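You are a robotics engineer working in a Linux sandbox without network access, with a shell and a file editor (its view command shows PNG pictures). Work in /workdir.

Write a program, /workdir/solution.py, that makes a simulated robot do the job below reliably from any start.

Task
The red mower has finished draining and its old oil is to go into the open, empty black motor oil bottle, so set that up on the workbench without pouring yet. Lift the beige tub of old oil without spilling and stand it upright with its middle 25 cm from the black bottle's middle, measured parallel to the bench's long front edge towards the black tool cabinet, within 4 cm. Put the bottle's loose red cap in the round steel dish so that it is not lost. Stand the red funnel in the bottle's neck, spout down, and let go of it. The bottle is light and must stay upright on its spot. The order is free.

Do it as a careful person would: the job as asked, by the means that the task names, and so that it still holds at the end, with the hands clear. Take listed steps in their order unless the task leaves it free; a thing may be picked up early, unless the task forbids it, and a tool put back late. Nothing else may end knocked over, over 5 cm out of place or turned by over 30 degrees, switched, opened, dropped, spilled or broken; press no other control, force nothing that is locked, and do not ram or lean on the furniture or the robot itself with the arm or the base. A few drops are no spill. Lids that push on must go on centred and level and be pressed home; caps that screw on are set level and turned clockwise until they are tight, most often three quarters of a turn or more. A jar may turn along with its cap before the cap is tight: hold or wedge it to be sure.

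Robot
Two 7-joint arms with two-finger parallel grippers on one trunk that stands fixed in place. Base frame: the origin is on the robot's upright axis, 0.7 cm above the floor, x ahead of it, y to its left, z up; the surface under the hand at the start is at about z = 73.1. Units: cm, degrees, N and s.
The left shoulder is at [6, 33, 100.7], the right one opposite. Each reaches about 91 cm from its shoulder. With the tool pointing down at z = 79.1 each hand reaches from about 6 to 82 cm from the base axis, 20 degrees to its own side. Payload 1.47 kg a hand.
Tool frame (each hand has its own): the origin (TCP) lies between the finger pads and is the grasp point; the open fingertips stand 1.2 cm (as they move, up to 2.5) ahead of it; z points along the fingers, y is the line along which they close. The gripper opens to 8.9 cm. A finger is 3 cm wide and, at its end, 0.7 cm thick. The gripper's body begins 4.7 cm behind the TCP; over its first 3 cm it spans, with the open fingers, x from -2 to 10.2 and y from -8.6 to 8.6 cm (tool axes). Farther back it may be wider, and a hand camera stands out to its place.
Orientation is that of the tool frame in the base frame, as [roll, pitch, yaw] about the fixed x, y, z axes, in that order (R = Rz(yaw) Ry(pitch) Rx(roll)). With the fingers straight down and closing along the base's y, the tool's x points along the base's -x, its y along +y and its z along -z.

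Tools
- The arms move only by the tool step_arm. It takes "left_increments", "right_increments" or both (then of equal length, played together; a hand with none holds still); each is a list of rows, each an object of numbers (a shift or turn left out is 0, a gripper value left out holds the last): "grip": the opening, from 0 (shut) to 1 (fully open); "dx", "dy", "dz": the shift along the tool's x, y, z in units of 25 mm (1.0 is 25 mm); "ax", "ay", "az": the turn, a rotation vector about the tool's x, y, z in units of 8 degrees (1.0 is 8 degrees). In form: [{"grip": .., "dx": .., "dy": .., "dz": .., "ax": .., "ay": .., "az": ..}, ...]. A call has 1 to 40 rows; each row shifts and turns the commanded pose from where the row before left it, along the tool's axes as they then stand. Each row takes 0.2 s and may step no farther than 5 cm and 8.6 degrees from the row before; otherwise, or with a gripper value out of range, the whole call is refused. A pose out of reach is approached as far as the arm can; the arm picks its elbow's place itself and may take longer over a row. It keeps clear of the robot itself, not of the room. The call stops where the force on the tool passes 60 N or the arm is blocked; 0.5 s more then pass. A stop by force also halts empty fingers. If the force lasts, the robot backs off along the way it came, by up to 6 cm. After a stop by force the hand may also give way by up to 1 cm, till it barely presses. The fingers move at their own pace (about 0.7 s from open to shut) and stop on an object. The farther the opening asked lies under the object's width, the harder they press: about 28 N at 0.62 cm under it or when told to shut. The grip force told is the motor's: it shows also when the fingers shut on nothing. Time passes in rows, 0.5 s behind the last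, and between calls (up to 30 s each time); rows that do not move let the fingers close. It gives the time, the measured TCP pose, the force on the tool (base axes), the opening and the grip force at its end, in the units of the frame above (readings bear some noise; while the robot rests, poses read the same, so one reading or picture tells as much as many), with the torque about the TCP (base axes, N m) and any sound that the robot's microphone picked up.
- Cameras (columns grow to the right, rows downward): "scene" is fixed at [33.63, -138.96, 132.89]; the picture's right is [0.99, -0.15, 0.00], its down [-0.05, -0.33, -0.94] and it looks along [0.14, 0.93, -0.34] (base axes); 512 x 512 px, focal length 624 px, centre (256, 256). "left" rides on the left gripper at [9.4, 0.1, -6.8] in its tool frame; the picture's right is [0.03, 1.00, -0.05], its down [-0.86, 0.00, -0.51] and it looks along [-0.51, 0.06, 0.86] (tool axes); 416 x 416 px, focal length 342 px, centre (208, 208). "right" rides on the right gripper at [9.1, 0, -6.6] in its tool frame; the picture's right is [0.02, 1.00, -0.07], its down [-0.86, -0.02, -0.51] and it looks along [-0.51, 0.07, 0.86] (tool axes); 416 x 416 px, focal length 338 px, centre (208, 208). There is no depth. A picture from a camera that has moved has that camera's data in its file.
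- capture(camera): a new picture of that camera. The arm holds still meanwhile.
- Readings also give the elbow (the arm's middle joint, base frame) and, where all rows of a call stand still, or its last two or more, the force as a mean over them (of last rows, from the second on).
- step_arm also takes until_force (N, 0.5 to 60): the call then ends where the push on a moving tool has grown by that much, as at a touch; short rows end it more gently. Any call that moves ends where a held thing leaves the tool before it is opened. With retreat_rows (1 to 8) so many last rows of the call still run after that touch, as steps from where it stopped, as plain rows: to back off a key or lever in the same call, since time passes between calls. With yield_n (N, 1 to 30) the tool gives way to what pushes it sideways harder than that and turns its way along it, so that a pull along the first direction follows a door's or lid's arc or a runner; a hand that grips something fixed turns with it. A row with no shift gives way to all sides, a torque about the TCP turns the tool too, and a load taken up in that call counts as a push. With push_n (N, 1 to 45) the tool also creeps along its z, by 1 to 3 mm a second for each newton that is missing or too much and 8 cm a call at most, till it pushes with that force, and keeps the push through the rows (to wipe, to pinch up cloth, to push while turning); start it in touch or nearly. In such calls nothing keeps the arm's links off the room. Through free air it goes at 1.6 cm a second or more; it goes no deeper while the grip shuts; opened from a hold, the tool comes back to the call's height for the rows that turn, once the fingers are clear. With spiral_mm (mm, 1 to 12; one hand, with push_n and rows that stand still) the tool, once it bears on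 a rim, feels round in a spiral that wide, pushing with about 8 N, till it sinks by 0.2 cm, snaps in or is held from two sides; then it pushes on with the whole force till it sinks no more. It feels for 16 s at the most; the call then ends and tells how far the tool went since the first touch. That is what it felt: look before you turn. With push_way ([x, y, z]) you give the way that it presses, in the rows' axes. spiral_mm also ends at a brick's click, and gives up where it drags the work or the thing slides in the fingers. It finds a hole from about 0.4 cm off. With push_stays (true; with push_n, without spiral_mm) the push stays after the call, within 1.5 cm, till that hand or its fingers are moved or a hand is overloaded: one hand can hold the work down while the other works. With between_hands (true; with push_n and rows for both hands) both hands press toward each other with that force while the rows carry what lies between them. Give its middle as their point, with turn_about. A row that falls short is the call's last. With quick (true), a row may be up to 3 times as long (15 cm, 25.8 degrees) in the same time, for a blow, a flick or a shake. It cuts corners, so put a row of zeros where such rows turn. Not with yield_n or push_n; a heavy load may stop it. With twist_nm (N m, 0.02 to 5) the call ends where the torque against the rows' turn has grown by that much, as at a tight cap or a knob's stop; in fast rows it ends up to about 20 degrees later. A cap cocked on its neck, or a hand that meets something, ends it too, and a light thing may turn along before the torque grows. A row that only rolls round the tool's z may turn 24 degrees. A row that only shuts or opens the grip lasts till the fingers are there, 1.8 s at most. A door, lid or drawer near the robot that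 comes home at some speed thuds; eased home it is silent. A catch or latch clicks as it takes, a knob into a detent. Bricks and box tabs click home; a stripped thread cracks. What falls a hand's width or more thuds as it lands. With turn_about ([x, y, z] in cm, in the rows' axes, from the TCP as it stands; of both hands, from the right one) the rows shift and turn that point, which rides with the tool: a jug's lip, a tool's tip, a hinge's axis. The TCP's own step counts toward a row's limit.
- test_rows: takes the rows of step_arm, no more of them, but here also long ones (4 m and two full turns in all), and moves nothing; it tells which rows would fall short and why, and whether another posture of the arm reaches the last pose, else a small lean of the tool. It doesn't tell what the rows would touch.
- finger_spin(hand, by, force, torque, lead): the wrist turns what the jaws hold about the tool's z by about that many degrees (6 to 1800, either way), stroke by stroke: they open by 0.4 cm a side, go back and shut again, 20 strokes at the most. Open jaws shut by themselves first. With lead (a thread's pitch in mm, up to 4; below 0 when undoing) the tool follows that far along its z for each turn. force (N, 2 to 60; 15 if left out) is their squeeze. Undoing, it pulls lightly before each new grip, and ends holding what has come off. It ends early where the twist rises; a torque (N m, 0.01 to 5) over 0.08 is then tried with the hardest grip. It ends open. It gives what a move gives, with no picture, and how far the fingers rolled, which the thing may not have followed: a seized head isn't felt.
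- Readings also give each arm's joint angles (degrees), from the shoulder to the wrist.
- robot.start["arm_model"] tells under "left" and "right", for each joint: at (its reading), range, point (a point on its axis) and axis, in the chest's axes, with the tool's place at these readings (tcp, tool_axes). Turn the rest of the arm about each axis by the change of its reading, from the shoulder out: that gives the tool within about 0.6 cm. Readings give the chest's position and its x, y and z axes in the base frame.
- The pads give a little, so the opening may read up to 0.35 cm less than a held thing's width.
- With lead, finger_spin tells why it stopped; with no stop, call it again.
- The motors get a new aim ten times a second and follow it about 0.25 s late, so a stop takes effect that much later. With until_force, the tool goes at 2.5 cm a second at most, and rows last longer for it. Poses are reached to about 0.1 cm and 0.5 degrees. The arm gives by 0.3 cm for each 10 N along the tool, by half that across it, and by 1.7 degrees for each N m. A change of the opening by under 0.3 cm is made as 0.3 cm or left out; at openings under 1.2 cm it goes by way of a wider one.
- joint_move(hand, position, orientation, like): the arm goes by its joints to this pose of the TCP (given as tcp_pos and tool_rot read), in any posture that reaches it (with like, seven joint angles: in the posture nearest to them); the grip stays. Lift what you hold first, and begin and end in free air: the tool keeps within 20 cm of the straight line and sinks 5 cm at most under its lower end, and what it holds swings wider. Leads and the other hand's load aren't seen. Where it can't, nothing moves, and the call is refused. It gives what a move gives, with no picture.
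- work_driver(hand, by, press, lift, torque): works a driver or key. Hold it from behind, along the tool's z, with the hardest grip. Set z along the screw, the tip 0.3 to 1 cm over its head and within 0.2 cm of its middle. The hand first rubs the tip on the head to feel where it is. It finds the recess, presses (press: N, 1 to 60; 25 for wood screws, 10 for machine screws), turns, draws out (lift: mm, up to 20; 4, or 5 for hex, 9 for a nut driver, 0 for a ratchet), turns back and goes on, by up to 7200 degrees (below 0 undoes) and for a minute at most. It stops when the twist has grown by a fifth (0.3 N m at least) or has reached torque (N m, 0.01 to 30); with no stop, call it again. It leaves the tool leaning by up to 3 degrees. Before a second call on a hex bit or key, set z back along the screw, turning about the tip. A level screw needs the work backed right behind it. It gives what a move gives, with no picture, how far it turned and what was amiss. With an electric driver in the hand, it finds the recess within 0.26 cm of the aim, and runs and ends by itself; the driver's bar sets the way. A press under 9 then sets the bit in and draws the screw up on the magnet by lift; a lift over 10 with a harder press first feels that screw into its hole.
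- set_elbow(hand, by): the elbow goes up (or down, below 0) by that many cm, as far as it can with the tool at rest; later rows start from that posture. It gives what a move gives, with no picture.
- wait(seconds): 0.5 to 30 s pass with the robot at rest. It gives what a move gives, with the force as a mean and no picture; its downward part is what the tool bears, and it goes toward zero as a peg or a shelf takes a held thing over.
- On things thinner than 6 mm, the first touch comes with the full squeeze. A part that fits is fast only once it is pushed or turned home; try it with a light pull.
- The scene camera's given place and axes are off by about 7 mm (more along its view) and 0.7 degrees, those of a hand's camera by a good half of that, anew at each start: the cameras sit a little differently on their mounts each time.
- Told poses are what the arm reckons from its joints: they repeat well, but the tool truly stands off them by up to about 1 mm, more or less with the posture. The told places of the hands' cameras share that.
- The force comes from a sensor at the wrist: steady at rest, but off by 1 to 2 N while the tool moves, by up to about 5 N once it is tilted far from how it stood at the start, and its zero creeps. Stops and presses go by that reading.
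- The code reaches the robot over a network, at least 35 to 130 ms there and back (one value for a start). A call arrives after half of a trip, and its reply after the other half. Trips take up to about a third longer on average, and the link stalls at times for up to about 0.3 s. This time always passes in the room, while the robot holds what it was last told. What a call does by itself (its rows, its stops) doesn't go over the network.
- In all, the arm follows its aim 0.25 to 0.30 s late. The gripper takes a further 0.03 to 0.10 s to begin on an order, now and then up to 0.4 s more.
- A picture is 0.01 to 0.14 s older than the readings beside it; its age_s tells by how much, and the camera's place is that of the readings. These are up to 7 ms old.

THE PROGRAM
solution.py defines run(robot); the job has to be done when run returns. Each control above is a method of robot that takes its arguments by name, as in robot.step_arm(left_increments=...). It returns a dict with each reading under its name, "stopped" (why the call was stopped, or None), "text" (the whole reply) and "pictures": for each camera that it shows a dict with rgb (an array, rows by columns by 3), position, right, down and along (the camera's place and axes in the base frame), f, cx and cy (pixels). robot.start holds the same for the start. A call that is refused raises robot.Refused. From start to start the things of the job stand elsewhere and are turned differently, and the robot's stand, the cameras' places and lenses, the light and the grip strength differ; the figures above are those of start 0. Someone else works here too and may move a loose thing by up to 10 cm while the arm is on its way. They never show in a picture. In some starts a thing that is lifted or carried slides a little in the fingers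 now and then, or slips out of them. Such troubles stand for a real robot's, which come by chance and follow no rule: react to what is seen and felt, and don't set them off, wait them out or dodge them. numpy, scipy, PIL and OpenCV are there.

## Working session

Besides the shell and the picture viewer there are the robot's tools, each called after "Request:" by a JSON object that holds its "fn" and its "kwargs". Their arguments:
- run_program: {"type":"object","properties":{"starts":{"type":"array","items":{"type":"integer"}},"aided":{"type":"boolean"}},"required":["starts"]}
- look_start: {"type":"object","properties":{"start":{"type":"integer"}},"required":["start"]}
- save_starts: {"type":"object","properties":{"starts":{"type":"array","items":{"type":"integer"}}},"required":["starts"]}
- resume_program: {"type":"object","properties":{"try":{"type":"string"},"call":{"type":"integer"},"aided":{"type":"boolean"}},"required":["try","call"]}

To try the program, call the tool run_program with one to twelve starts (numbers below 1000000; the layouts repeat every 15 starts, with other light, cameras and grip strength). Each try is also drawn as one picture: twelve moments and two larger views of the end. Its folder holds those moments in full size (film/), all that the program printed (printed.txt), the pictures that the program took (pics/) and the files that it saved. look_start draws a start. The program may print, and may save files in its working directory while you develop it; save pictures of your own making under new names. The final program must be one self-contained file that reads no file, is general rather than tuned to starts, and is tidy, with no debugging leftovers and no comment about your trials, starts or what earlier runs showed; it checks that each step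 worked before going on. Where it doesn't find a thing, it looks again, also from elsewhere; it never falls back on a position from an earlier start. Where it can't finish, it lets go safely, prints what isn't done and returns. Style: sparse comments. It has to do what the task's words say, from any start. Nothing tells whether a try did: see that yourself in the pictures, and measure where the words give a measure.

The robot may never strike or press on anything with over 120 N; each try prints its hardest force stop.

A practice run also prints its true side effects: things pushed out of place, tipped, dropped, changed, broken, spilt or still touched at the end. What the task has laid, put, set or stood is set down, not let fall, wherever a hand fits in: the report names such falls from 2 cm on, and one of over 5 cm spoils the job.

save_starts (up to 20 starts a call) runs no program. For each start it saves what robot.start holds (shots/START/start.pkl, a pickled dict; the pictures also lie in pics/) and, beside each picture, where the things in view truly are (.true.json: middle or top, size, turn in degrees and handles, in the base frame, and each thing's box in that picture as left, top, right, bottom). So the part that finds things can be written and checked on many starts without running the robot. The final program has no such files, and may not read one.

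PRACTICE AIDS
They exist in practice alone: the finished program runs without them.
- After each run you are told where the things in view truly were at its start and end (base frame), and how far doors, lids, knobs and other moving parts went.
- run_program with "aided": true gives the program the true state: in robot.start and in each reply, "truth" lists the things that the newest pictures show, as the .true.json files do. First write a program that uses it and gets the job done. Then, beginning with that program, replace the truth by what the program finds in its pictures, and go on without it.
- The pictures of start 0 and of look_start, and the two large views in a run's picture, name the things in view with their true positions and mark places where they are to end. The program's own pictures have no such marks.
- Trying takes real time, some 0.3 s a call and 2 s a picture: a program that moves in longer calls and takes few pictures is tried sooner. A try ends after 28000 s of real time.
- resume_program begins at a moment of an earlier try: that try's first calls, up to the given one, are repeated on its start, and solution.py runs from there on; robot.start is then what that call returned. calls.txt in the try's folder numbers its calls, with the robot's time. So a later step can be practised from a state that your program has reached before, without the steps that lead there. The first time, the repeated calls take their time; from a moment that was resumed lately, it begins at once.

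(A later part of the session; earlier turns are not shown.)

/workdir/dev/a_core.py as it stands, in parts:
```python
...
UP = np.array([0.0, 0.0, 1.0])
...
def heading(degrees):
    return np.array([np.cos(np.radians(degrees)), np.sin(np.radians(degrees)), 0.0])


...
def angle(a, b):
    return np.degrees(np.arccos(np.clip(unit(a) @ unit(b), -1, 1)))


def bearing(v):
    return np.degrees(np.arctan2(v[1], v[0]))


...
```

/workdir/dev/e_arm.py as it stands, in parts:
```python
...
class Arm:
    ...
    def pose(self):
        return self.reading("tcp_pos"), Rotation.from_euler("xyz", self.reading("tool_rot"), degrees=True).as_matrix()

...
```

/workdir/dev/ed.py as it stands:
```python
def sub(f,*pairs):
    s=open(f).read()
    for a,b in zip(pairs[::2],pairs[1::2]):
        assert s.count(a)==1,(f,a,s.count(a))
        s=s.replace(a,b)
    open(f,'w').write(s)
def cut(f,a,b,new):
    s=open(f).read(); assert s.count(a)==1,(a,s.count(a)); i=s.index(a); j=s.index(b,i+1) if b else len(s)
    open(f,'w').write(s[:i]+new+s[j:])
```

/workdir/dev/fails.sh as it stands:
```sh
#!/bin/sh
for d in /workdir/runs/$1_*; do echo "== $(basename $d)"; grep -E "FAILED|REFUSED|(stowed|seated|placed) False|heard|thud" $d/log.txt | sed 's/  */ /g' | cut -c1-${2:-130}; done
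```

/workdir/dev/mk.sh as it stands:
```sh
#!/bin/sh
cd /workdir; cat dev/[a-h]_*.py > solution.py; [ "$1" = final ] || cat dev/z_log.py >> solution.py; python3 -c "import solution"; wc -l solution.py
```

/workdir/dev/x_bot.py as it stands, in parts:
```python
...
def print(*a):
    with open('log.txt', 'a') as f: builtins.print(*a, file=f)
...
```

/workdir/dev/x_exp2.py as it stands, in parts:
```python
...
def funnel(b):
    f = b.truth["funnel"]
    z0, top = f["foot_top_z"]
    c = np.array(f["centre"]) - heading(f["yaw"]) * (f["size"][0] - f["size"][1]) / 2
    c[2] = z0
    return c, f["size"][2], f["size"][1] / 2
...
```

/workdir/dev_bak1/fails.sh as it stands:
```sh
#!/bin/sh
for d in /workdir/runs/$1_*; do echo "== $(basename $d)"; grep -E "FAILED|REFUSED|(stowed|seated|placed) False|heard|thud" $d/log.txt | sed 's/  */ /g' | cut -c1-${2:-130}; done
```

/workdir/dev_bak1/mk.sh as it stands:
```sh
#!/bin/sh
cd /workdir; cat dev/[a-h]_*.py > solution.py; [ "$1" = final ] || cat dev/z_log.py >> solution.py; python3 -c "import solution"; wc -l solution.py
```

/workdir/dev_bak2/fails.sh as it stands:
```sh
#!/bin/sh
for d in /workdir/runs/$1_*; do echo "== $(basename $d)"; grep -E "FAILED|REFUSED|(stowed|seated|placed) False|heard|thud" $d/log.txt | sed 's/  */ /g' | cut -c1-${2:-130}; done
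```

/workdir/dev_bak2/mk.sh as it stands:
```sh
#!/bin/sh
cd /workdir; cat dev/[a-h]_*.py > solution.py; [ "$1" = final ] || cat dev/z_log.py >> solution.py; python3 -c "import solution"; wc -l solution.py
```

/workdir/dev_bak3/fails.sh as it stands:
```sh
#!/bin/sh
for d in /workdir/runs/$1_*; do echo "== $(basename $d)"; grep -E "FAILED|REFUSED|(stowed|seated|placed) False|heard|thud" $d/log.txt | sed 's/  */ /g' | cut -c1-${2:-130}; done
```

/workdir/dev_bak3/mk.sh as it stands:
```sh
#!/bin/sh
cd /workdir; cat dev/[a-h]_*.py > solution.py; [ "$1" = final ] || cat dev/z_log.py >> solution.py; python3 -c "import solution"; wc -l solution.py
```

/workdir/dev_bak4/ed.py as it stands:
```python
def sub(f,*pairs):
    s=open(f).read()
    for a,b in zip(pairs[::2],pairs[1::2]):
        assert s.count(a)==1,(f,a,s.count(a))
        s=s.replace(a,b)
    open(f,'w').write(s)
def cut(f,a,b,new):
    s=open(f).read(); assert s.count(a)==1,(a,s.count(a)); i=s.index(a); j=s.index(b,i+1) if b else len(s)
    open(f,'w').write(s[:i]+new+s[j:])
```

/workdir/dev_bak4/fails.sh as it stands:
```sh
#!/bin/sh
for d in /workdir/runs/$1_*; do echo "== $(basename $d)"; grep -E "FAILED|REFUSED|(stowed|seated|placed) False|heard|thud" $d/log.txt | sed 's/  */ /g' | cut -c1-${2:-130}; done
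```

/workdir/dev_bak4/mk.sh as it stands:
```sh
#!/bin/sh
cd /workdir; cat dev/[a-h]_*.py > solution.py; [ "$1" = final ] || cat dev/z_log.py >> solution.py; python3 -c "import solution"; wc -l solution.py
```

```bash
cd /workdir; sh dev/fails.sh 036; sh dev/fails.sh 037; for r in 036 037; do echo; grep -E "note Funnel|< pick" runs/${r}_start221/log.txt | sed 's/  */ /g' | cut -c1-170; done
```

```text
== 036_start221
 20 195.4 FAILED pick the grasp at the funnel missed
 20 195.4 < funnel_seated False 0.0s 
 55 276.6 FAILED sight_funnel the funnel does not sit right in the fingers
 56 282.0 FAILED turn_on_side it slipped out of the fingers
 58 284.6 < funnel_seated False 0.0s 
== 037_start221

 0 0.0 < note Funnel([37.37 -9.65 75.48] [ 0. -0. 1.] k1.02 s0.94) 0.0s 
 0 0.0 < note Funnel([ 49.01 -19.29 84.81] [-0.54 0.44 -0.72] k1.02 s0.00) 0.0s 
 15 184.5 < note Funnel([ 18.23 -16.63 79.55] [ 0.94 0.28 -0.21] k1.02 s0.84) 0.0s ('TRUE', [23.6, -15.0, 77.2], 102)
 31 213.7 < note Funnel([ 15.23 -17.49 75.05] [ 0.83 -0.01 0.55] k1.02 s0.85) 0.0s ('TRUE', [21.0, -17.2, 77.7], 55)
 37 237.4 < pick Grasp(left [ 22.89 -17.57 81.41] z[ 0. 0. -1.] then=True) 6.0s 
 39 247.5 < note Funnel([ 52.58 -22.22 80.47] [-0.84 0.49 -0.24] k1.02 s0.00) 0.0s ('TRUE', [20.9, -17.2, 77.9], 53)
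 47 260.3 < note Funnel([ 53.89 -22.87 80.96] [-0.89 0.25 -0.39] k1.02 s0.98) 0.0s ('TRUE', [48.6, -22.1, 77.7], 113)
 53 273.2 < pick Grasp(right [ 51.37 -22.18 85.75] z[-0.5 0.14 -0.86] then=True) 1.6s 
 56 282.0 < note Funnel([ 49.12 -17.17 82.3 ] [ 0.63 -0.59 -0.51] k1.02 s0.00) 0.0s ('TRUE', [54.7, -24.0, 86.8], 149)
 70 303.6 < note Funnel([ 50.49 -12.51 80.96] [ 0.57 -0.72 -0.39] k1.02 s0.98) 0.0s ('TRUE', [54.5, -16.4, 77.7], 113)
 75 315.3 < pick Grasp(right [ 50.53 -15.65 85.44] z[ 0.49 -0.29 -0.82] then=True) 1.1s 
 91 337.8 < note Funnel([ 55.35 1.85 104.29] [-0. 0.01 -1. ] k1.02 s0.00) 0.0s ('TRUE', [55.5, 2.6, 102.3], 179)
103 353.5 < note Funnel([ 55.28 1.82 104.32] [ 0.01 -0.02 -1. ] k1.02 s0.00) 0.0s ('TRUE', [55.4, 2.8, 97.9], 180)

 0 0.0 < note Funnel([37.37 -9.65 75.48] [ 0. -0. 1.] k1.02 s0.94) 0.0s 
 0 0.0 < note Funnel([ 49.01 -19.29 84.81] [-0.54 0.44 -0.72] k1.02 s0.00) 0.0s 
 43 274.1 < note Funnel([ 15.48 -17.09 74.57] [ 0.7 -0. 0.71] k1.02 s0.70) 0.0s ('TRUE', [20.6, -16.9, 78.2], 45)
 49 290.1 < pick Grasp(right [ 22.49 -16.91 82.53] z[ 0.1 -0.27 -0.96] then=True) 6.5s 
 51 297.7 < note Funnel([35.75 -6.92 80.57] [ 0.69 -0.68 -0.24] k1.02 s0.00) 0.0s ('TRUE', [20.6, -16.9, 78.2], 45)
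 58 306.2 < note Funnel([34.79 -6. 80.97] [ 0.73 -0.56 -0.39] k1.02 s0.95) 0.0s ('TRUE', [39.7, -8.8, 77.7], 113)
 64 317.7 < pick Grasp(right [36.85 -7.62 85.77] z[ 0.41 -0.31 -0.86] then=True) 0.7s 
 80 341.4 < note Funnel([ 55.36 1.82 104.35] [-0. 0.01 -1. ] k1.02 s0.00) 0.0s ('TRUE', [56.0, 2.6, 102.3], 180)
 92 359.7 < note Funnel([ 55.35 1.9 104.31] [ 0. -0.04 -1. ] k1.02 s0.00) 0.0s ('TRUE', [55.9, 2.7, 97.9], 179)
```

```bash
cd /workdir; sh dev/mk.sh; cd dev; grep -n "plans = list" -A 8 f_job.py; grep -n "def grasp(arm" -A 9 f_job.py
```

```text
1798 solution.py
327:        plans = list(product(holds, self.rest_spots(funnel), (0, -45, 45, -90, 90, -150, 150)))
328-        for lift in (3, 12, 24):
329-            options = [(penalty + far + 0.006 * abs(twist), (*hold, spot, twist, lift))
330-                       for (penalty, hold), (far, spot), twist in plans]
331-            for plan, _ in self.ranked(sorted(options, key=lambda option: option[0])[:300], rate):
332-                yield grasp(*plan[1:])
333-
334-    def rim_options(self, funnel, tab):
335-        """Pinches of the wall near the rim's top, elsewhere after a cling, each with a way to turn the spout down."""
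296:        def grasp(arm, pose, spot, twist, lift):
297-            tilt = max(0, angle(funnel.axis, -UP) - 76)
298-            over = pose[1][:, 1] if tilt > 95 else swing(funnel.axis, -UP)
299-            turns = [turn(UP, twist * share) @ turn(over, tilt * share) for share in STAGES]
300-            way = self.tipping(pose, funnel, turns, level(spot - funnel.middle), lift)
301-            way.append(shifted(way[-1], (3 - lift - max(0, funnel.bottom - self.bench.z)) * UP))
302-            return Grasp(arm, pose, 5.0, (0.9, 2.6), way)
303-
304-        def rate(plan):
305-            q, arm, pose, spot = plan[:4]
```

```bash
cd /workdir/dev; cat > /tmp/e.py <<'E'
from ed import *
sub('f_job.py','''        def grasp(arm, pose, spot, twist, lift):
            tilt = max(0, angle(funnel.axis, -UP) - 76)
''','''        tilt = max(0, angle(funnel.axis, -UP) - 76)

        def risk(pose, twist):
            """A lying funnel rolls round its tip, so that is best kept away from the front edge."""
            spout = heading(bearing(pose[1][:, 2] if tilt > 95 else funnel.axis) + twist)
            return 0.006 * abs(twist) + 1.2 * max(0, -spout @ self.bench.inward)

        def grasp(arm, pose, spot, twist, lift):
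''','''penalty + far + 0.006 * abs(twist), (*hold''','''penalty + far + risk(hold[2], twist), (*hold''')
E
PYTHONPATH=. python3 /tmp/e.py; time python3 t15.py | cut -d'|' -f1,3,4
```

```text
0 | r yaw-139 lean52 2.0s to [ 9 -2] hd 69 | r yaw160 lean31 0.2s neck m5.0 0.3s 
1 | r yaw-59 lean51 3.0s to [15 10] hd -60 | r yaw-150 lean31 0.2s neck m5.0 0.2s 
2 | r yaw140 lean51 0.6s to [21  8] hd 94 | r yaw-174 lean31 0.2s neck m5.0 0.4s 
3 | r yaw120 lean52 1.3s to [  4 -13] hd 119 | r yaw-149 lean31 0.2s neck m5.0 0.1s 
4 | r yaw140 lean52 1.3s to [ 18 -16] hd 139 | r yaw-129 lean31 0.3s neck m5.0 0.1s 
5 | r yaw79 lean52 1.2s to [  0 -15] hd 125 | r yaw-144 lean31 0.2s neck m5.0 0.2s 
6 | r yaw160 lean51 1.0s to [4 2] hd 114 | r yaw-154 lean31 0.2s neck m5.0 0.2s 
7 | r yaw99 lean52 1.0s to [19 -1] hd 100 | r yaw-169 lean31 0.2s neck m5.0 0.3s 
8 | r yaw-99 lean51 1.3s to [10  9] hd -55 | r yaw-145 lean31 0.3s neck m5.0 0.2s 
9 | r yaw-160 lean51 4.7s to [20 13] hd -69 | r yaw-160 lean31 0.4s neck m5.0 0.1s 
10 | r yaw-100 lean51 1.1s to [-4 -7] hd -99 | r yaw169 lean31 0.3s neck m5.0 0.2s 
11 | r yaw119 lean52 1.7s to [10 -8] hd 120 | r yaw-149 lean31 0.2s neck m5.0 0.2s 
12 | r yaw-60 lean51 0.9s to [19 -9] hd -104 | r yaw164 lean31 0.3s neck m5.0 0.1s 
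13 | r yaw-159 lean51 1.3s to [22  3] hd 109 | r yaw-159 lean31 0.3s neck m5.0 0.2s 
14 | r yaw-100 lean51 1.0s to [ 4 19] hd -99 | r yaw169 lean31 0.5s neck m5.0 0.1s 
real	1m14.029s
user	1m14.561s
sys	0m1.112s
```

```bash
cd /workdir; sh dev/mk.sh
```

```text
1804 solution.py
```

Request:
{"fn": "run_program", "kwargs": {"starts": [222,223,224,225,226,227,233,234,235,236], "aided": true}}

```text
start 222: the program ran to its end; ended at 260 s after 146 calls; force stops 0; side effects: none; picture: runs/038_start222/film.png
truly, at the start (base frame, cm): funnel middle [35.2, -14.4, 79.9], turned 8.0 degrees; motor oil bottle middle [44.1, 6.0, 84.7], turned -88.0 degrees; jack stand middle [90.4, 23.0, 85.8], turned -108.0 degrees; lid middle [33.6, 12.5, 74.9], turned -84.0 degrees; steel parts dish middle [54.4, 27.6, 75.9], turned 91.0 degrees; plastic tub middle [74.1, -9.0, 78.1], turned -91.0 degrees; workbench top top [61.8, -23.4, 73.9], turned -88.0 degrees; lid middle [57.1, -3.6, 88.7], turned -144.0 degrees
truly, at the end (base frame, cm): funnel middle [45.0, 6.3, 96.0], turned 21.0 degrees; motor oil bottle middle [44.1, 6.0, 84.7], turned -88.0 degrees; jack stand middle [90.4, 23.0, 85.8], turned -108.0 degrees; lid middle [54.7, 27.5, 76.3], turned -83.0 degrees; steel parts dish middle [54.4, 27.6, 75.9], turned 91.0 degrees; plastic tub middle [44.8, -19.1, 78.1], turned -91.0 degrees; workbench top top [61.8, -23.4, 73.9], turned -88.0 degrees; lid middle [49.7, 47.6, 88.7], turned 121.0 degrees; chain lube can middle [49.7, 47.6, 81.7], turned 121.0 degrees
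truly, parts that move: red mower rear right wheel turns from 0 (shut) to 360 (open) degrees: -0 at the start, -0 to -0 on the way, -0 at the end; red mower front right wheel turns from 0 (shut) to 360 (open) degrees: -0 at the start, -0 to -0 on the way, -0 at the end; jack stand release lever turns from 0 (shut) to 48 (open) degrees: -0 at the start, -0 to -0 on the way, -0 at the end; jack stand post slides from 0 (shut) to 129 (open) mm: 25.3 at the start, 25.3 to 25.3 on the way, 25.3 at the end; red mower trailing shield turns from 0 (shut) to 80 (open) degrees: -0 at the start, -0 to -0 on the way, -0 at the end; red mower oil drain boss slides from 0 (shut) to 0 (open) mm: 0 at the start, 0 to 0 on the way, 0 at the end; red mower crankshaft hub turns from 0 (shut) to 360 (open) degrees: -0 at the start, -0 to -0 on the way, -0 at the end

start 223: the program ran to its end; ended at 258 s after 151 calls; force stops 0; side effects: none; picture: runs/038_start223/film.png
truly, at the start (base frame, cm): funnel middle [31.7, -21.3, 82.9], turned -44.0 degrees; motor oil bottle middle [61.6, 15.2, 87.8], turned -83.0 degrees; jack stand middle [85.5, 32.7, 88.9], turned -103.0 degrees; lid middle [29.7, 17.7, 77.7], turned -83.0 degrees; steel parts dish middle [41.7, 47.9, 78.7], turned 142.0 degrees; plastic tub middle [73.1, -1.9, 81.0], turned -95.0 degrees; workbench top top [60.3, -17.3, 76.6], turned -83.0 degrees
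truly, at the end (base frame, cm): funnel middle [62.2, 14.4, 99.3], turned -53.0 degrees; motor oil bottle middle [61.7, 15.2, 87.8], turned -83.0 degrees; jack stand middle [85.5, 32.7, 88.9], turned -103.0 degrees; lid middle [41.7, 47.7, 79.1], turned -84.0 degrees; steel parts dish middle [41.7, 47.9, 78.7], turned 142.0 degrees; plastic tub middle [64.6, -9.5, 81.0], turned -94.0 degrees; workbench top top [60.3, -17.3, 76.6], turned -83.0 degrees; lid middle [50.4, -37.9, 91.9], turned 22.0 degrees; chain lube can middle [50.4, -37.9, 84.7], turned 22.0 degrees; red mower rear right wheel middle [84.3, 39.2, 119.3], turned to -0.0 degrees (shut 0.0, open 360.0)
truly, parts that move: red mower rear right wheel turns from 0 (shut) to 360 (open) degrees: -0 at the start, -0 to -0 on the way, -0 at the end; jack stand post slides from 0 (shut) to 132 (open) mm: 26 at the start, 26 to 26 on the way, 26 at the end; jack stand release lever turns from 0 (shut) to 48 (open) degrees: -0 at the start, -0 to -0 on the way, -0 at the end; red mower front right wheel turns from 0 (shut) to 360 (open) degrees: -0 at the start, -0 to -0 on the way, -0 at the end; red mower crankshaft hub turns from 0 (shut) to 360 (open) degrees: 0 at the start, 0 to 0 on the way, 0 at the end

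start 224: the program ran to its end; ended at 251 s after 144 calls; force stops 0; side effects: none; picture: runs/038_start224/film.png
truly, at the start (base frame, cm): funnel middle [54.0, -34.1, 83.2], turned -152.0 degrees; motor oil bottle middle [57.9, 7.5, 88.1], turned -88.0 degrees; jack stand middle [98.5, 24.0, 89.2], turned -108.0 degrees; lid middle [41.9, 12.7, 78.0], turned -92.0 degrees; steel parts dish middle [49.8, 28.8, 79.0], turned 89.0 degrees; plastic tub middle [82.5, -9.1, 81.5], turned -103.0 degrees; workbench top top [69.3, -23.9, 76.9], turned -88.0 degrees
truly, at the end (base frame, cm): funnel middle [57.4, 8.4, 99.6], turned 122.0 degrees; motor oil bottle middle [57.9, 7.5, 88.1], turned -88.0 degrees; jack stand middle [98.5, 24.0, 89.2], turned -108.0 degrees; lid middle [50.2, 29.1, 79.4], turned -92.0 degrees; steel parts dish middle [49.8, 28.8, 79.0], turned 89.0 degrees; plastic tub middle [58.6, -17.1, 81.5], turned -101.0 degrees; workbench top top [69.3, -23.9, 76.9], turned -88.0 degrees; lid middle [70.5, 35.6, 92.2], turned -61.0 degrees
truly, parts that move: jack stand release lever turns from 0 (shut) to 48 (open) degrees: -0 at the start, -0 to -0 on the way, -0 at the end; jack stand post slides from 0 (shut) to 132 (open) mm: 26 at the start, 26 to 26 on the way, 26 at the end; red mower rear right wheel turns from 0 (shut) to 360 (open) degrees: -0 at the start, -0 to -0 on the way, -0 at the end; red mower front right wheel turns from 0 (shut) to 360 (open) degrees: -0 at the start, -0 to -0 on the way, -0 at the end; red mower crankshaft hub turns from 0 (shut) to 360 (open) degrees: 0 at the start, 0 to 0 on the way, 0 at the end

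start 225: the program ran to its end; ended at 243 s after 146 calls; force stops 0; side effects: none; picture: runs/038_start225/film.png
truly, at the start (base frame, cm): funnel middle [39.3, -40.2, 79.2], turned -25.0 degrees; motor oil bottle middle [47.8, -8.6, 84.0], turned -96.0 degrees; jack stand middle [90.0, 3.4, 85.0], turned -116.0 degrees; lid middle [33.5, 2.7, 74.2], turned -97.0 degrees; steel parts dish middle [37.7, 17.9, 75.2], turned 158.0 degrees; plastic tub middle [71.4, -25.9, 77.5], turned -112.0 degrees; workbench top top [55.2, -38.5, 73.1], turned -96.0 degrees
truly, at the end (base frame, cm): funnel middle [48.7, -8.7, 95.2], turned -6.0 degrees; motor oil bottle middle [47.8, -8.6, 84.0], turned -96.0 degrees; jack stand middle [90.0, 3.4, 85.0], turned -116.0 degrees; lid middle [37.9, 17.7, 75.6], turned -97.0 degrees; steel parts dish middle [37.7, 17.9, 75.2], turned 158.0 degrees; plastic tub middle [44.9, -33.6, 77.5], turned -112.0 degrees; workbench top top [55.2, -38.5, 73.1], turned -96.0 degrees
truly, parts that move: red mower rear right wheel turns from 0 (shut) to 360 (open) degrees: -0 at the start, -0 to -0 on the way, -0 at the end; red mower front right wheel turns from 0 (shut) to 360 (open) degrees: -0 at the start, -0 to -0 on the way, -0 at the end; jack stand release lever turns from 0 (shut) to 48 (open) degrees: -0 at the start, -0 to -0 on the way, -0 at the end; jack stand post slides from 0 (shut) to 128 (open) mm: 25.3 at the start, 25.3 to 25.3 on the way, 25.3 at the end; red mower crankshaft hub turns from 0 (shut) to 360 (open) degrees: 0 at the start, 0 to 0 on the way, 0 at the end

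start 226: the program ran to its end; ended at 328 s after 180 calls; force stops 0; side effects: none; picture: runs/038_start226/film.png
truly, at the start (base frame, cm): funnel middle [34.0, -33.4, 80.8], turned 150.0 degrees; motor oil bottle middle [44.3, -1.1, 85.6], turned -93.0 degrees; jack stand middle [88.5, 12.2, 86.6], turned -113.0 degrees; lid middle [31.8, 6.0, 75.8], turned -98.0 degrees; steel parts dish middle [32.4, 32.3, 76.7], turned 113.0 degrees; plastic tub middle [71.0, -20.1, 78.9], turned -109.0 degrees; workbench top top [55.8, -31.8, 74.7], turned -93.0 degrees
truly, at the end (base frame, cm): funnel middle [45.2, -1.1, 96.8], turned -4.0 degrees; motor oil bottle middle [44.3, -1.0, 85.6], turned -94.0 degrees; jack stand middle [88.5, 12.2, 86.6], turned -113.0 degrees; lid middle [32.8, 32.5, 77.1], turned -98.0 degrees; steel parts dish middle [32.4, 32.3, 76.7], turned 113.0 degrees; plastic tub middle [42.9, -26.1, 78.9], turned -101.0 degrees; workbench top top [55.8, -31.8, 74.7], turned -93.0 degrees; paint can middle [29.6, -57.8, 82.4], turned -132.0 degrees
truly, parts that move: red mower rear right wheel turns from 0 (shut) to 360 (open) degrees: -0 at the start, -0 to -0 on the way, -0 at the end; red mower front right wheel turns from 0 (shut) to 360 (open) degrees: -0 at the start, -0 to -0 on the way, -0 at the end; jack stand release lever turns from 0 (shut) to 48 (open) degrees: -0 at the start, -0 to -0 on the way, -0 at the end; jack stand post slides from 0 (shut) to 129 (open) mm: 25.4 at the start, 25.4 to 25.4 on the way, 25.4 at the end; red mower crankshaft hub turns from 0 (shut) to 360 (open) degrees: 0 at the start, 0 to 0 on the way, 0 at the end

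start 227: the program ran to its end; ended at 254 s after 146 calls; force stops 0; side effects: none; picture: runs/038_start227/film.png
truly, at the start (base frame, cm): funnel middle [28.9, -18.9, 84.4], turned 90.0 degrees; motor oil bottle middle [65.8, 1.9, 89.5], turned -92.0 degrees; jack stand middle [91.4, 16.9, 90.6], turned -112.0 degrees; lid middle [31.4, 10.0, 79.1], turned -90.0 degrees; steel parts dish middle [39.6, 33.4, 80.2], turned -166.0 degrees; plastic tub middle [73.2, -16.2, 82.7], turned -104.0 degrees; workbench top top [57.7, -29.8, 78.0], turned -92.0 degrees
truly, at the end (base frame, cm): funnel middle [66.7, 2.3, 101.3], turned 27.0 degrees; motor oil bottle middle [65.8, 1.9, 89.5], turned -92.0 degrees; jack stand middle [91.4, 16.9, 90.6], turned -112.0 degrees; lid middle [40.0, 33.2, 80.6], turned -90.0 degrees; steel parts dish middle [39.6, 33.4, 80.2], turned -166.0 degrees; plastic tub middle [64.6, -23.4, 82.7], turned -105.0 degrees; workbench top top [57.7, -29.8, 78.0], turned -92.0 degrees; paint can middle [62.1, 35.0, 86.4], turned -68.0 degrees
truly, parts that move: red mower rear right wheel turns from 0 (shut) to 360 (open) degrees: -0 at the start, -0 to -0 on the way, -0 at the end; jack stand post slides from 0 (shut) to 136 (open) mm: 26.7 at the start, 26.7 to 26.7 on the way, 26.7 at the end; red mower front right wheel turns from 0 (shut) to 360 (open) degrees: -0 at the start, -0 to -0 on the way, -0 at the end; jack stand release lever turns from 0 (shut) to 48 (open) degrees: -0 at the start, -0 to -0 on the way, -0 at the end; red mower crankshaft hub turns from 0 (shut) to 360 (open) degrees: -0 at the start, -0 to -0 on the way, -0 at the end

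start 233: the program ran to its end; ended at 260 s after 149 calls; force stops 0; side effects: none; picture: runs/038_start233/film.png
truly, at the start (base frame, cm): funnel middle [39.1, -26.6, 80.6], turned 157.0 degrees; motor oil bottle middle [49.0, 1.3, 85.4], turned -88.0 degrees; jack stand middle [86.7, 17.9, 86.4], turned -108.0 degrees; lid middle [31.1, 7.6, 75.6], turned -94.0 degrees; steel parts dish middle [32.3, 37.6, 76.5], turned -161.0 degrees; plastic tub middle [71.0, -15.9, 78.8], turned -97.0 degrees; workbench top top [57.6, -28.5, 74.5], turned -88.0 degrees
truly, at the end (base frame, cm): funnel middle [48.1, 1.6, 96.6], turned 180.0 degrees; motor oil bottle middle [49.1, 1.6, 85.4], turned -90.0 degrees; jack stand middle [86.7, 17.9, 86.4], turned -108.0 degrees; lid middle [32.3, 37.6, 76.9], turned -94.0 degrees; steel parts dish middle [32.3, 37.6, 76.5], turned -161.0 degrees; plastic tub middle [49.5, -23.8, 78.8], turned -97.0 degrees; workbench top top [57.6, -28.5, 74.5], turned -88.0 degrees
truly, parts that move: red mower rear right wheel turns from 0 (shut) to 360 (open) degrees: -0 at the start, -0 to -0 on the way, -0 at the end; jack stand post slides from 0 (shut) to 129 (open) mm: 25.4 at the start, 25.4 to 25.4 on the way, 25.4 at the end; jack stand release lever turns from 0 (shut) to 48 (open) degrees: -0 at the start, -0 to -0 on the way, -0 at the end; red mower front right wheel turns from 0 (shut) to 360 (open) degrees: -0 at the start, -0 to -0 on the way, -0 at the end; red mower oil drain boss slides from 0 (shut) to 0 (open) mm: 0 at the start, 0 to 0 on the way, 0 at the end; red mower crankshaft hub turns from 0 (shut) to 360 (open) degrees: -0 at the start, -0 to -0 on the way, -0 at the end

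start 234: the program ran to its end; ended at 288 s after 162 calls; force stops 0; side effects: none; picture: runs/038_start234/film.png
truly, at the start (base frame, cm): funnel middle [27.2, -34.8, 80.4], turned -79.0 degrees; motor oil bottle middle [54.2, 9.2, 85.2], turned -89.0 degrees; jack stand middle [83.7, 24.4, 86.2], turned -109.0 degrees; lid middle [28.3, 14.0, 75.3], turned -87.0 degrees; steel parts dish middle [36.9, 2.9, 76.3], turned 25.0 degrees; plastic tub middle [69.3, -8.5, 78.8], turned -104.0 degrees; workbench top top [54.6, -21.9, 74.3], turned -89.0 degrees
truly, at the end (base frame, cm): funnel middle [53.6, 9.9, 96.4], turned 128.0 degrees; motor oil bottle middle [54.2, 9.2, 85.2], turned -88.0 degrees; jack stand middle [83.7, 24.4, 86.2], turned -109.0 degrees; lid middle [37.2, 2.9, 76.7], turned -87.0 degrees; steel parts dish middle [36.9, 2.9, 76.3], turned 25.0 degrees; plastic tub middle [54.5, -16.1, 78.8], turned -102.0 degrees; workbench top top [54.6, -21.9, 74.3], turned -89.0 degrees; red mower rear right wheel middle [83.1, 30.8, 115.9], turned to 0.0 degrees (shut 0.0, open 360.0)
truly, parts that move: red mower rear right wheel turns from 0 (shut) to 360 (open) degrees: 0 at the start, 0 to 0 on the way, 0 at the end; red mower front right wheel turns from 0 (shut) to 360 (open) degrees: 0 at the start, 0 to 0 on the way, 0 at the end; jack stand post slides from 0 (shut) to 129 (open) mm: 25.4 at the start, 25.4 to 25.4 on the way, 25.4 at the end; jack stand release lever turns from 0 (shut) to 48 (open) degrees: -0 at the start, -0 to -0 on the way, -0 at the end

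start 235: the program ran to its end; ended at 260 s after 148 calls; force stops 0; side effects: none; picture: runs/038_start235/film.png
truly, at the start (base frame, cm): funnel middle [61.1, -26.7, 81.9], turned -55.0 degrees; motor oil bottle middle [53.2, -1.3, 86.8], turned -84.0 degrees; jack stand middle [96.2, 18.7, 87.9], turned -104.0 degrees; lid middle [40.2, 4.7, 76.7], turned -84.0 degrees; steel parts dish middle [63.9, 26.6, 77.7], turned 129.0 degrees; plastic tub middle [83.9, -16.7, 80.2], turned -101.0 degrees; workbench top top [70.1, -30.9, 75.6], turned -84.0 degrees
truly, at the end (base frame, cm): funnel middle [54.0, -0.7, 98.3], turned 36.0 degrees; motor oil bottle middle [53.2, -1.3, 86.8], turned -84.0 degrees; jack stand middle [96.2, 18.7, 87.9], turned -104.0 degrees; lid middle [64.1, 26.8, 78.1], turned -85.0 degrees; steel parts dish middle [63.9, 26.6, 77.7], turned 129.0 degrees; plastic tub middle [56.0, -26.4, 80.2], turned -104.0 degrees; workbench top top [70.1, -30.9, 75.6], turned -84.0 degrees
truly, parts that move: red mower rear right wheel turns from 0 (shut) to 360 (open) degrees: -0 at the start, -0 to -0 on the way, -0 at the end; jack stand release lever turns from 0 (shut) to 48 (open) degrees: -0 at the start, -0 to -0 on the way, -0 at the end; jack stand post slides from 0 (shut) to 132 (open) mm: 26 at the start, 26 to 26 on the way, 26 at the end; red mower trailing shield turns from 0 (shut) to 80 (open) degrees: -0 at the start, -0 to -0 on the way, -0 at the end; red mower front right wheel turns from 0 (shut) to 360 (open) degrees: -0 at the start, -0 to -0 on the way, -0 at the end; red mower crankshaft hub turns from 0 (shut) to 360 (open) degrees: 0 at the start, 0 to 0 on the way, 0 at the end

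start 236: the program ran to its end; ended at 245 s after 150 calls; force stops 0; side effects: none; picture: runs/038_start236/film.png
truly, at the start (base frame, cm): funnel middle [37.4, -8.7, 81.5], turned 92.0 degrees; motor oil bottle middle [55.4, 1.8, 86.4], turned -89.0 degrees; jack stand middle [86.0, 20.2, 87.5], turned -109.0 degrees; lid middle [28.5, 10.1, 76.3], turned -90.0 degrees; steel parts dish middle [45.3, 35.2, 77.3], turned -171.0 degrees; plastic tub middle [71.4, -13.2, 79.8], turned -95.0 degrees; workbench top top [56.2, -27.3, 75.2], turned -89.0 degrees
truly, at the end (base frame, cm): funnel middle [55.8, 2.7, 97.9], turned 61.0 degrees; motor oil bottle middle [55.4, 1.8, 86.4], turned -89.0 degrees; jack stand middle [86.0, 20.2, 87.5], turned -109.0 degrees; lid middle [45.6, 35.4, 77.7], turned -90.0 degrees; steel parts dish middle [45.3, 35.2, 77.3], turned -171.0 degrees; plastic tub middle [56.5, -23.1, 79.8], turned -100.0 degrees; workbench top top [56.2, -27.3, 75.2], turned -89.0 degrees; paint can middle [42.1, -44.4, 83.1], turned 170.0 degrees; lid middle [65.4, 34.8, 90.5], turned -125.0 degrees
truly, parts that move: red mower rear right wheel turns from 0 (shut) to 360 (open) degrees: -0 at the start, -0 to -0 on the way, -0 at the end; jack stand post slides from 0 (shut) to 132 (open) mm: 26 at the start, 26 to 26 on the way, 26 at the end; jack stand release lever turns from 0 (shut) to 48 (open) degrees: -0 at the start, -0 to -0 on the way, -0 at the end; red mower front right wheel turns from 0 (shut) to 360 (open) degrees: -0 at the start, -0 to -0 on the way, -0 at the end; red mower crankshaft hub turns from 0 (shut) to 360 (open) degrees: 0 at the start, 0 to 0 on the way, 0 at the end
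```

```bash
cd /workdir; sh dev/fails.sh 038; cat runs/038_*/printed.txt
```

```text
== 038_start222
== 038_start223
 85 142.3 REFUSED joint_move a move was refused (it found no way there; nothing moved)
== 038_start224
== 038_start225
== 038_start226
 96 182.3 FAILED line_up it slipped out of the fingers
 98 184.8 < funnel_seated False 0.0s 
== 038_start227
== 038_start233
== 038_start234
 68 118.5 FAILED seat_funnel it slipped out of the fingers
 70 121.2 < funnel_seated False 0.0s 
== 038_start235
== 038_start236
```

```bash
cd /workdir; cp -r dev dev_bak5; sh dev/mk.sh final; cp solution.py solution_v2.py; awk 'length>120' solution.py | wc -l; grep -n "open(\|pickle\|truth\|print(" solution.py; grep -n "^ *#" solution.py | grep -v -- "-----"; python3 - <<'E'
import ast,re
s=open('/workdir/solution.py').read(); t=ast.parse(s)
names=set()
for n in ast.walk(t):
    if isinstance(n,(ast.FunctionDef,ast.ClassDef)): names.add(n.name)
    if isinstance(n,ast.Name) and isinstance(n.ctx,ast.Store): names.add(n.id)
    if isinstance(n,ast.alias): names.add(n.asname or n.name)
print('used once:',[n for n in names if len(re.findall(r'\b'+re.escape(n)+r'\b',s))<2])
E
```

```text
1729 solution.py
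0
1729:        print("Not done:", line)
28:# The tipped mower overhangs the bench beyond this distance from the front edge and above this height.
31:# Chrome tools mirror the wood and escape the height map, so their corner of the bench is shunned.
34:# Tool position, yaw and lean for the first look round; each hand's last pose is also where it parks.
used once: ['run']
```

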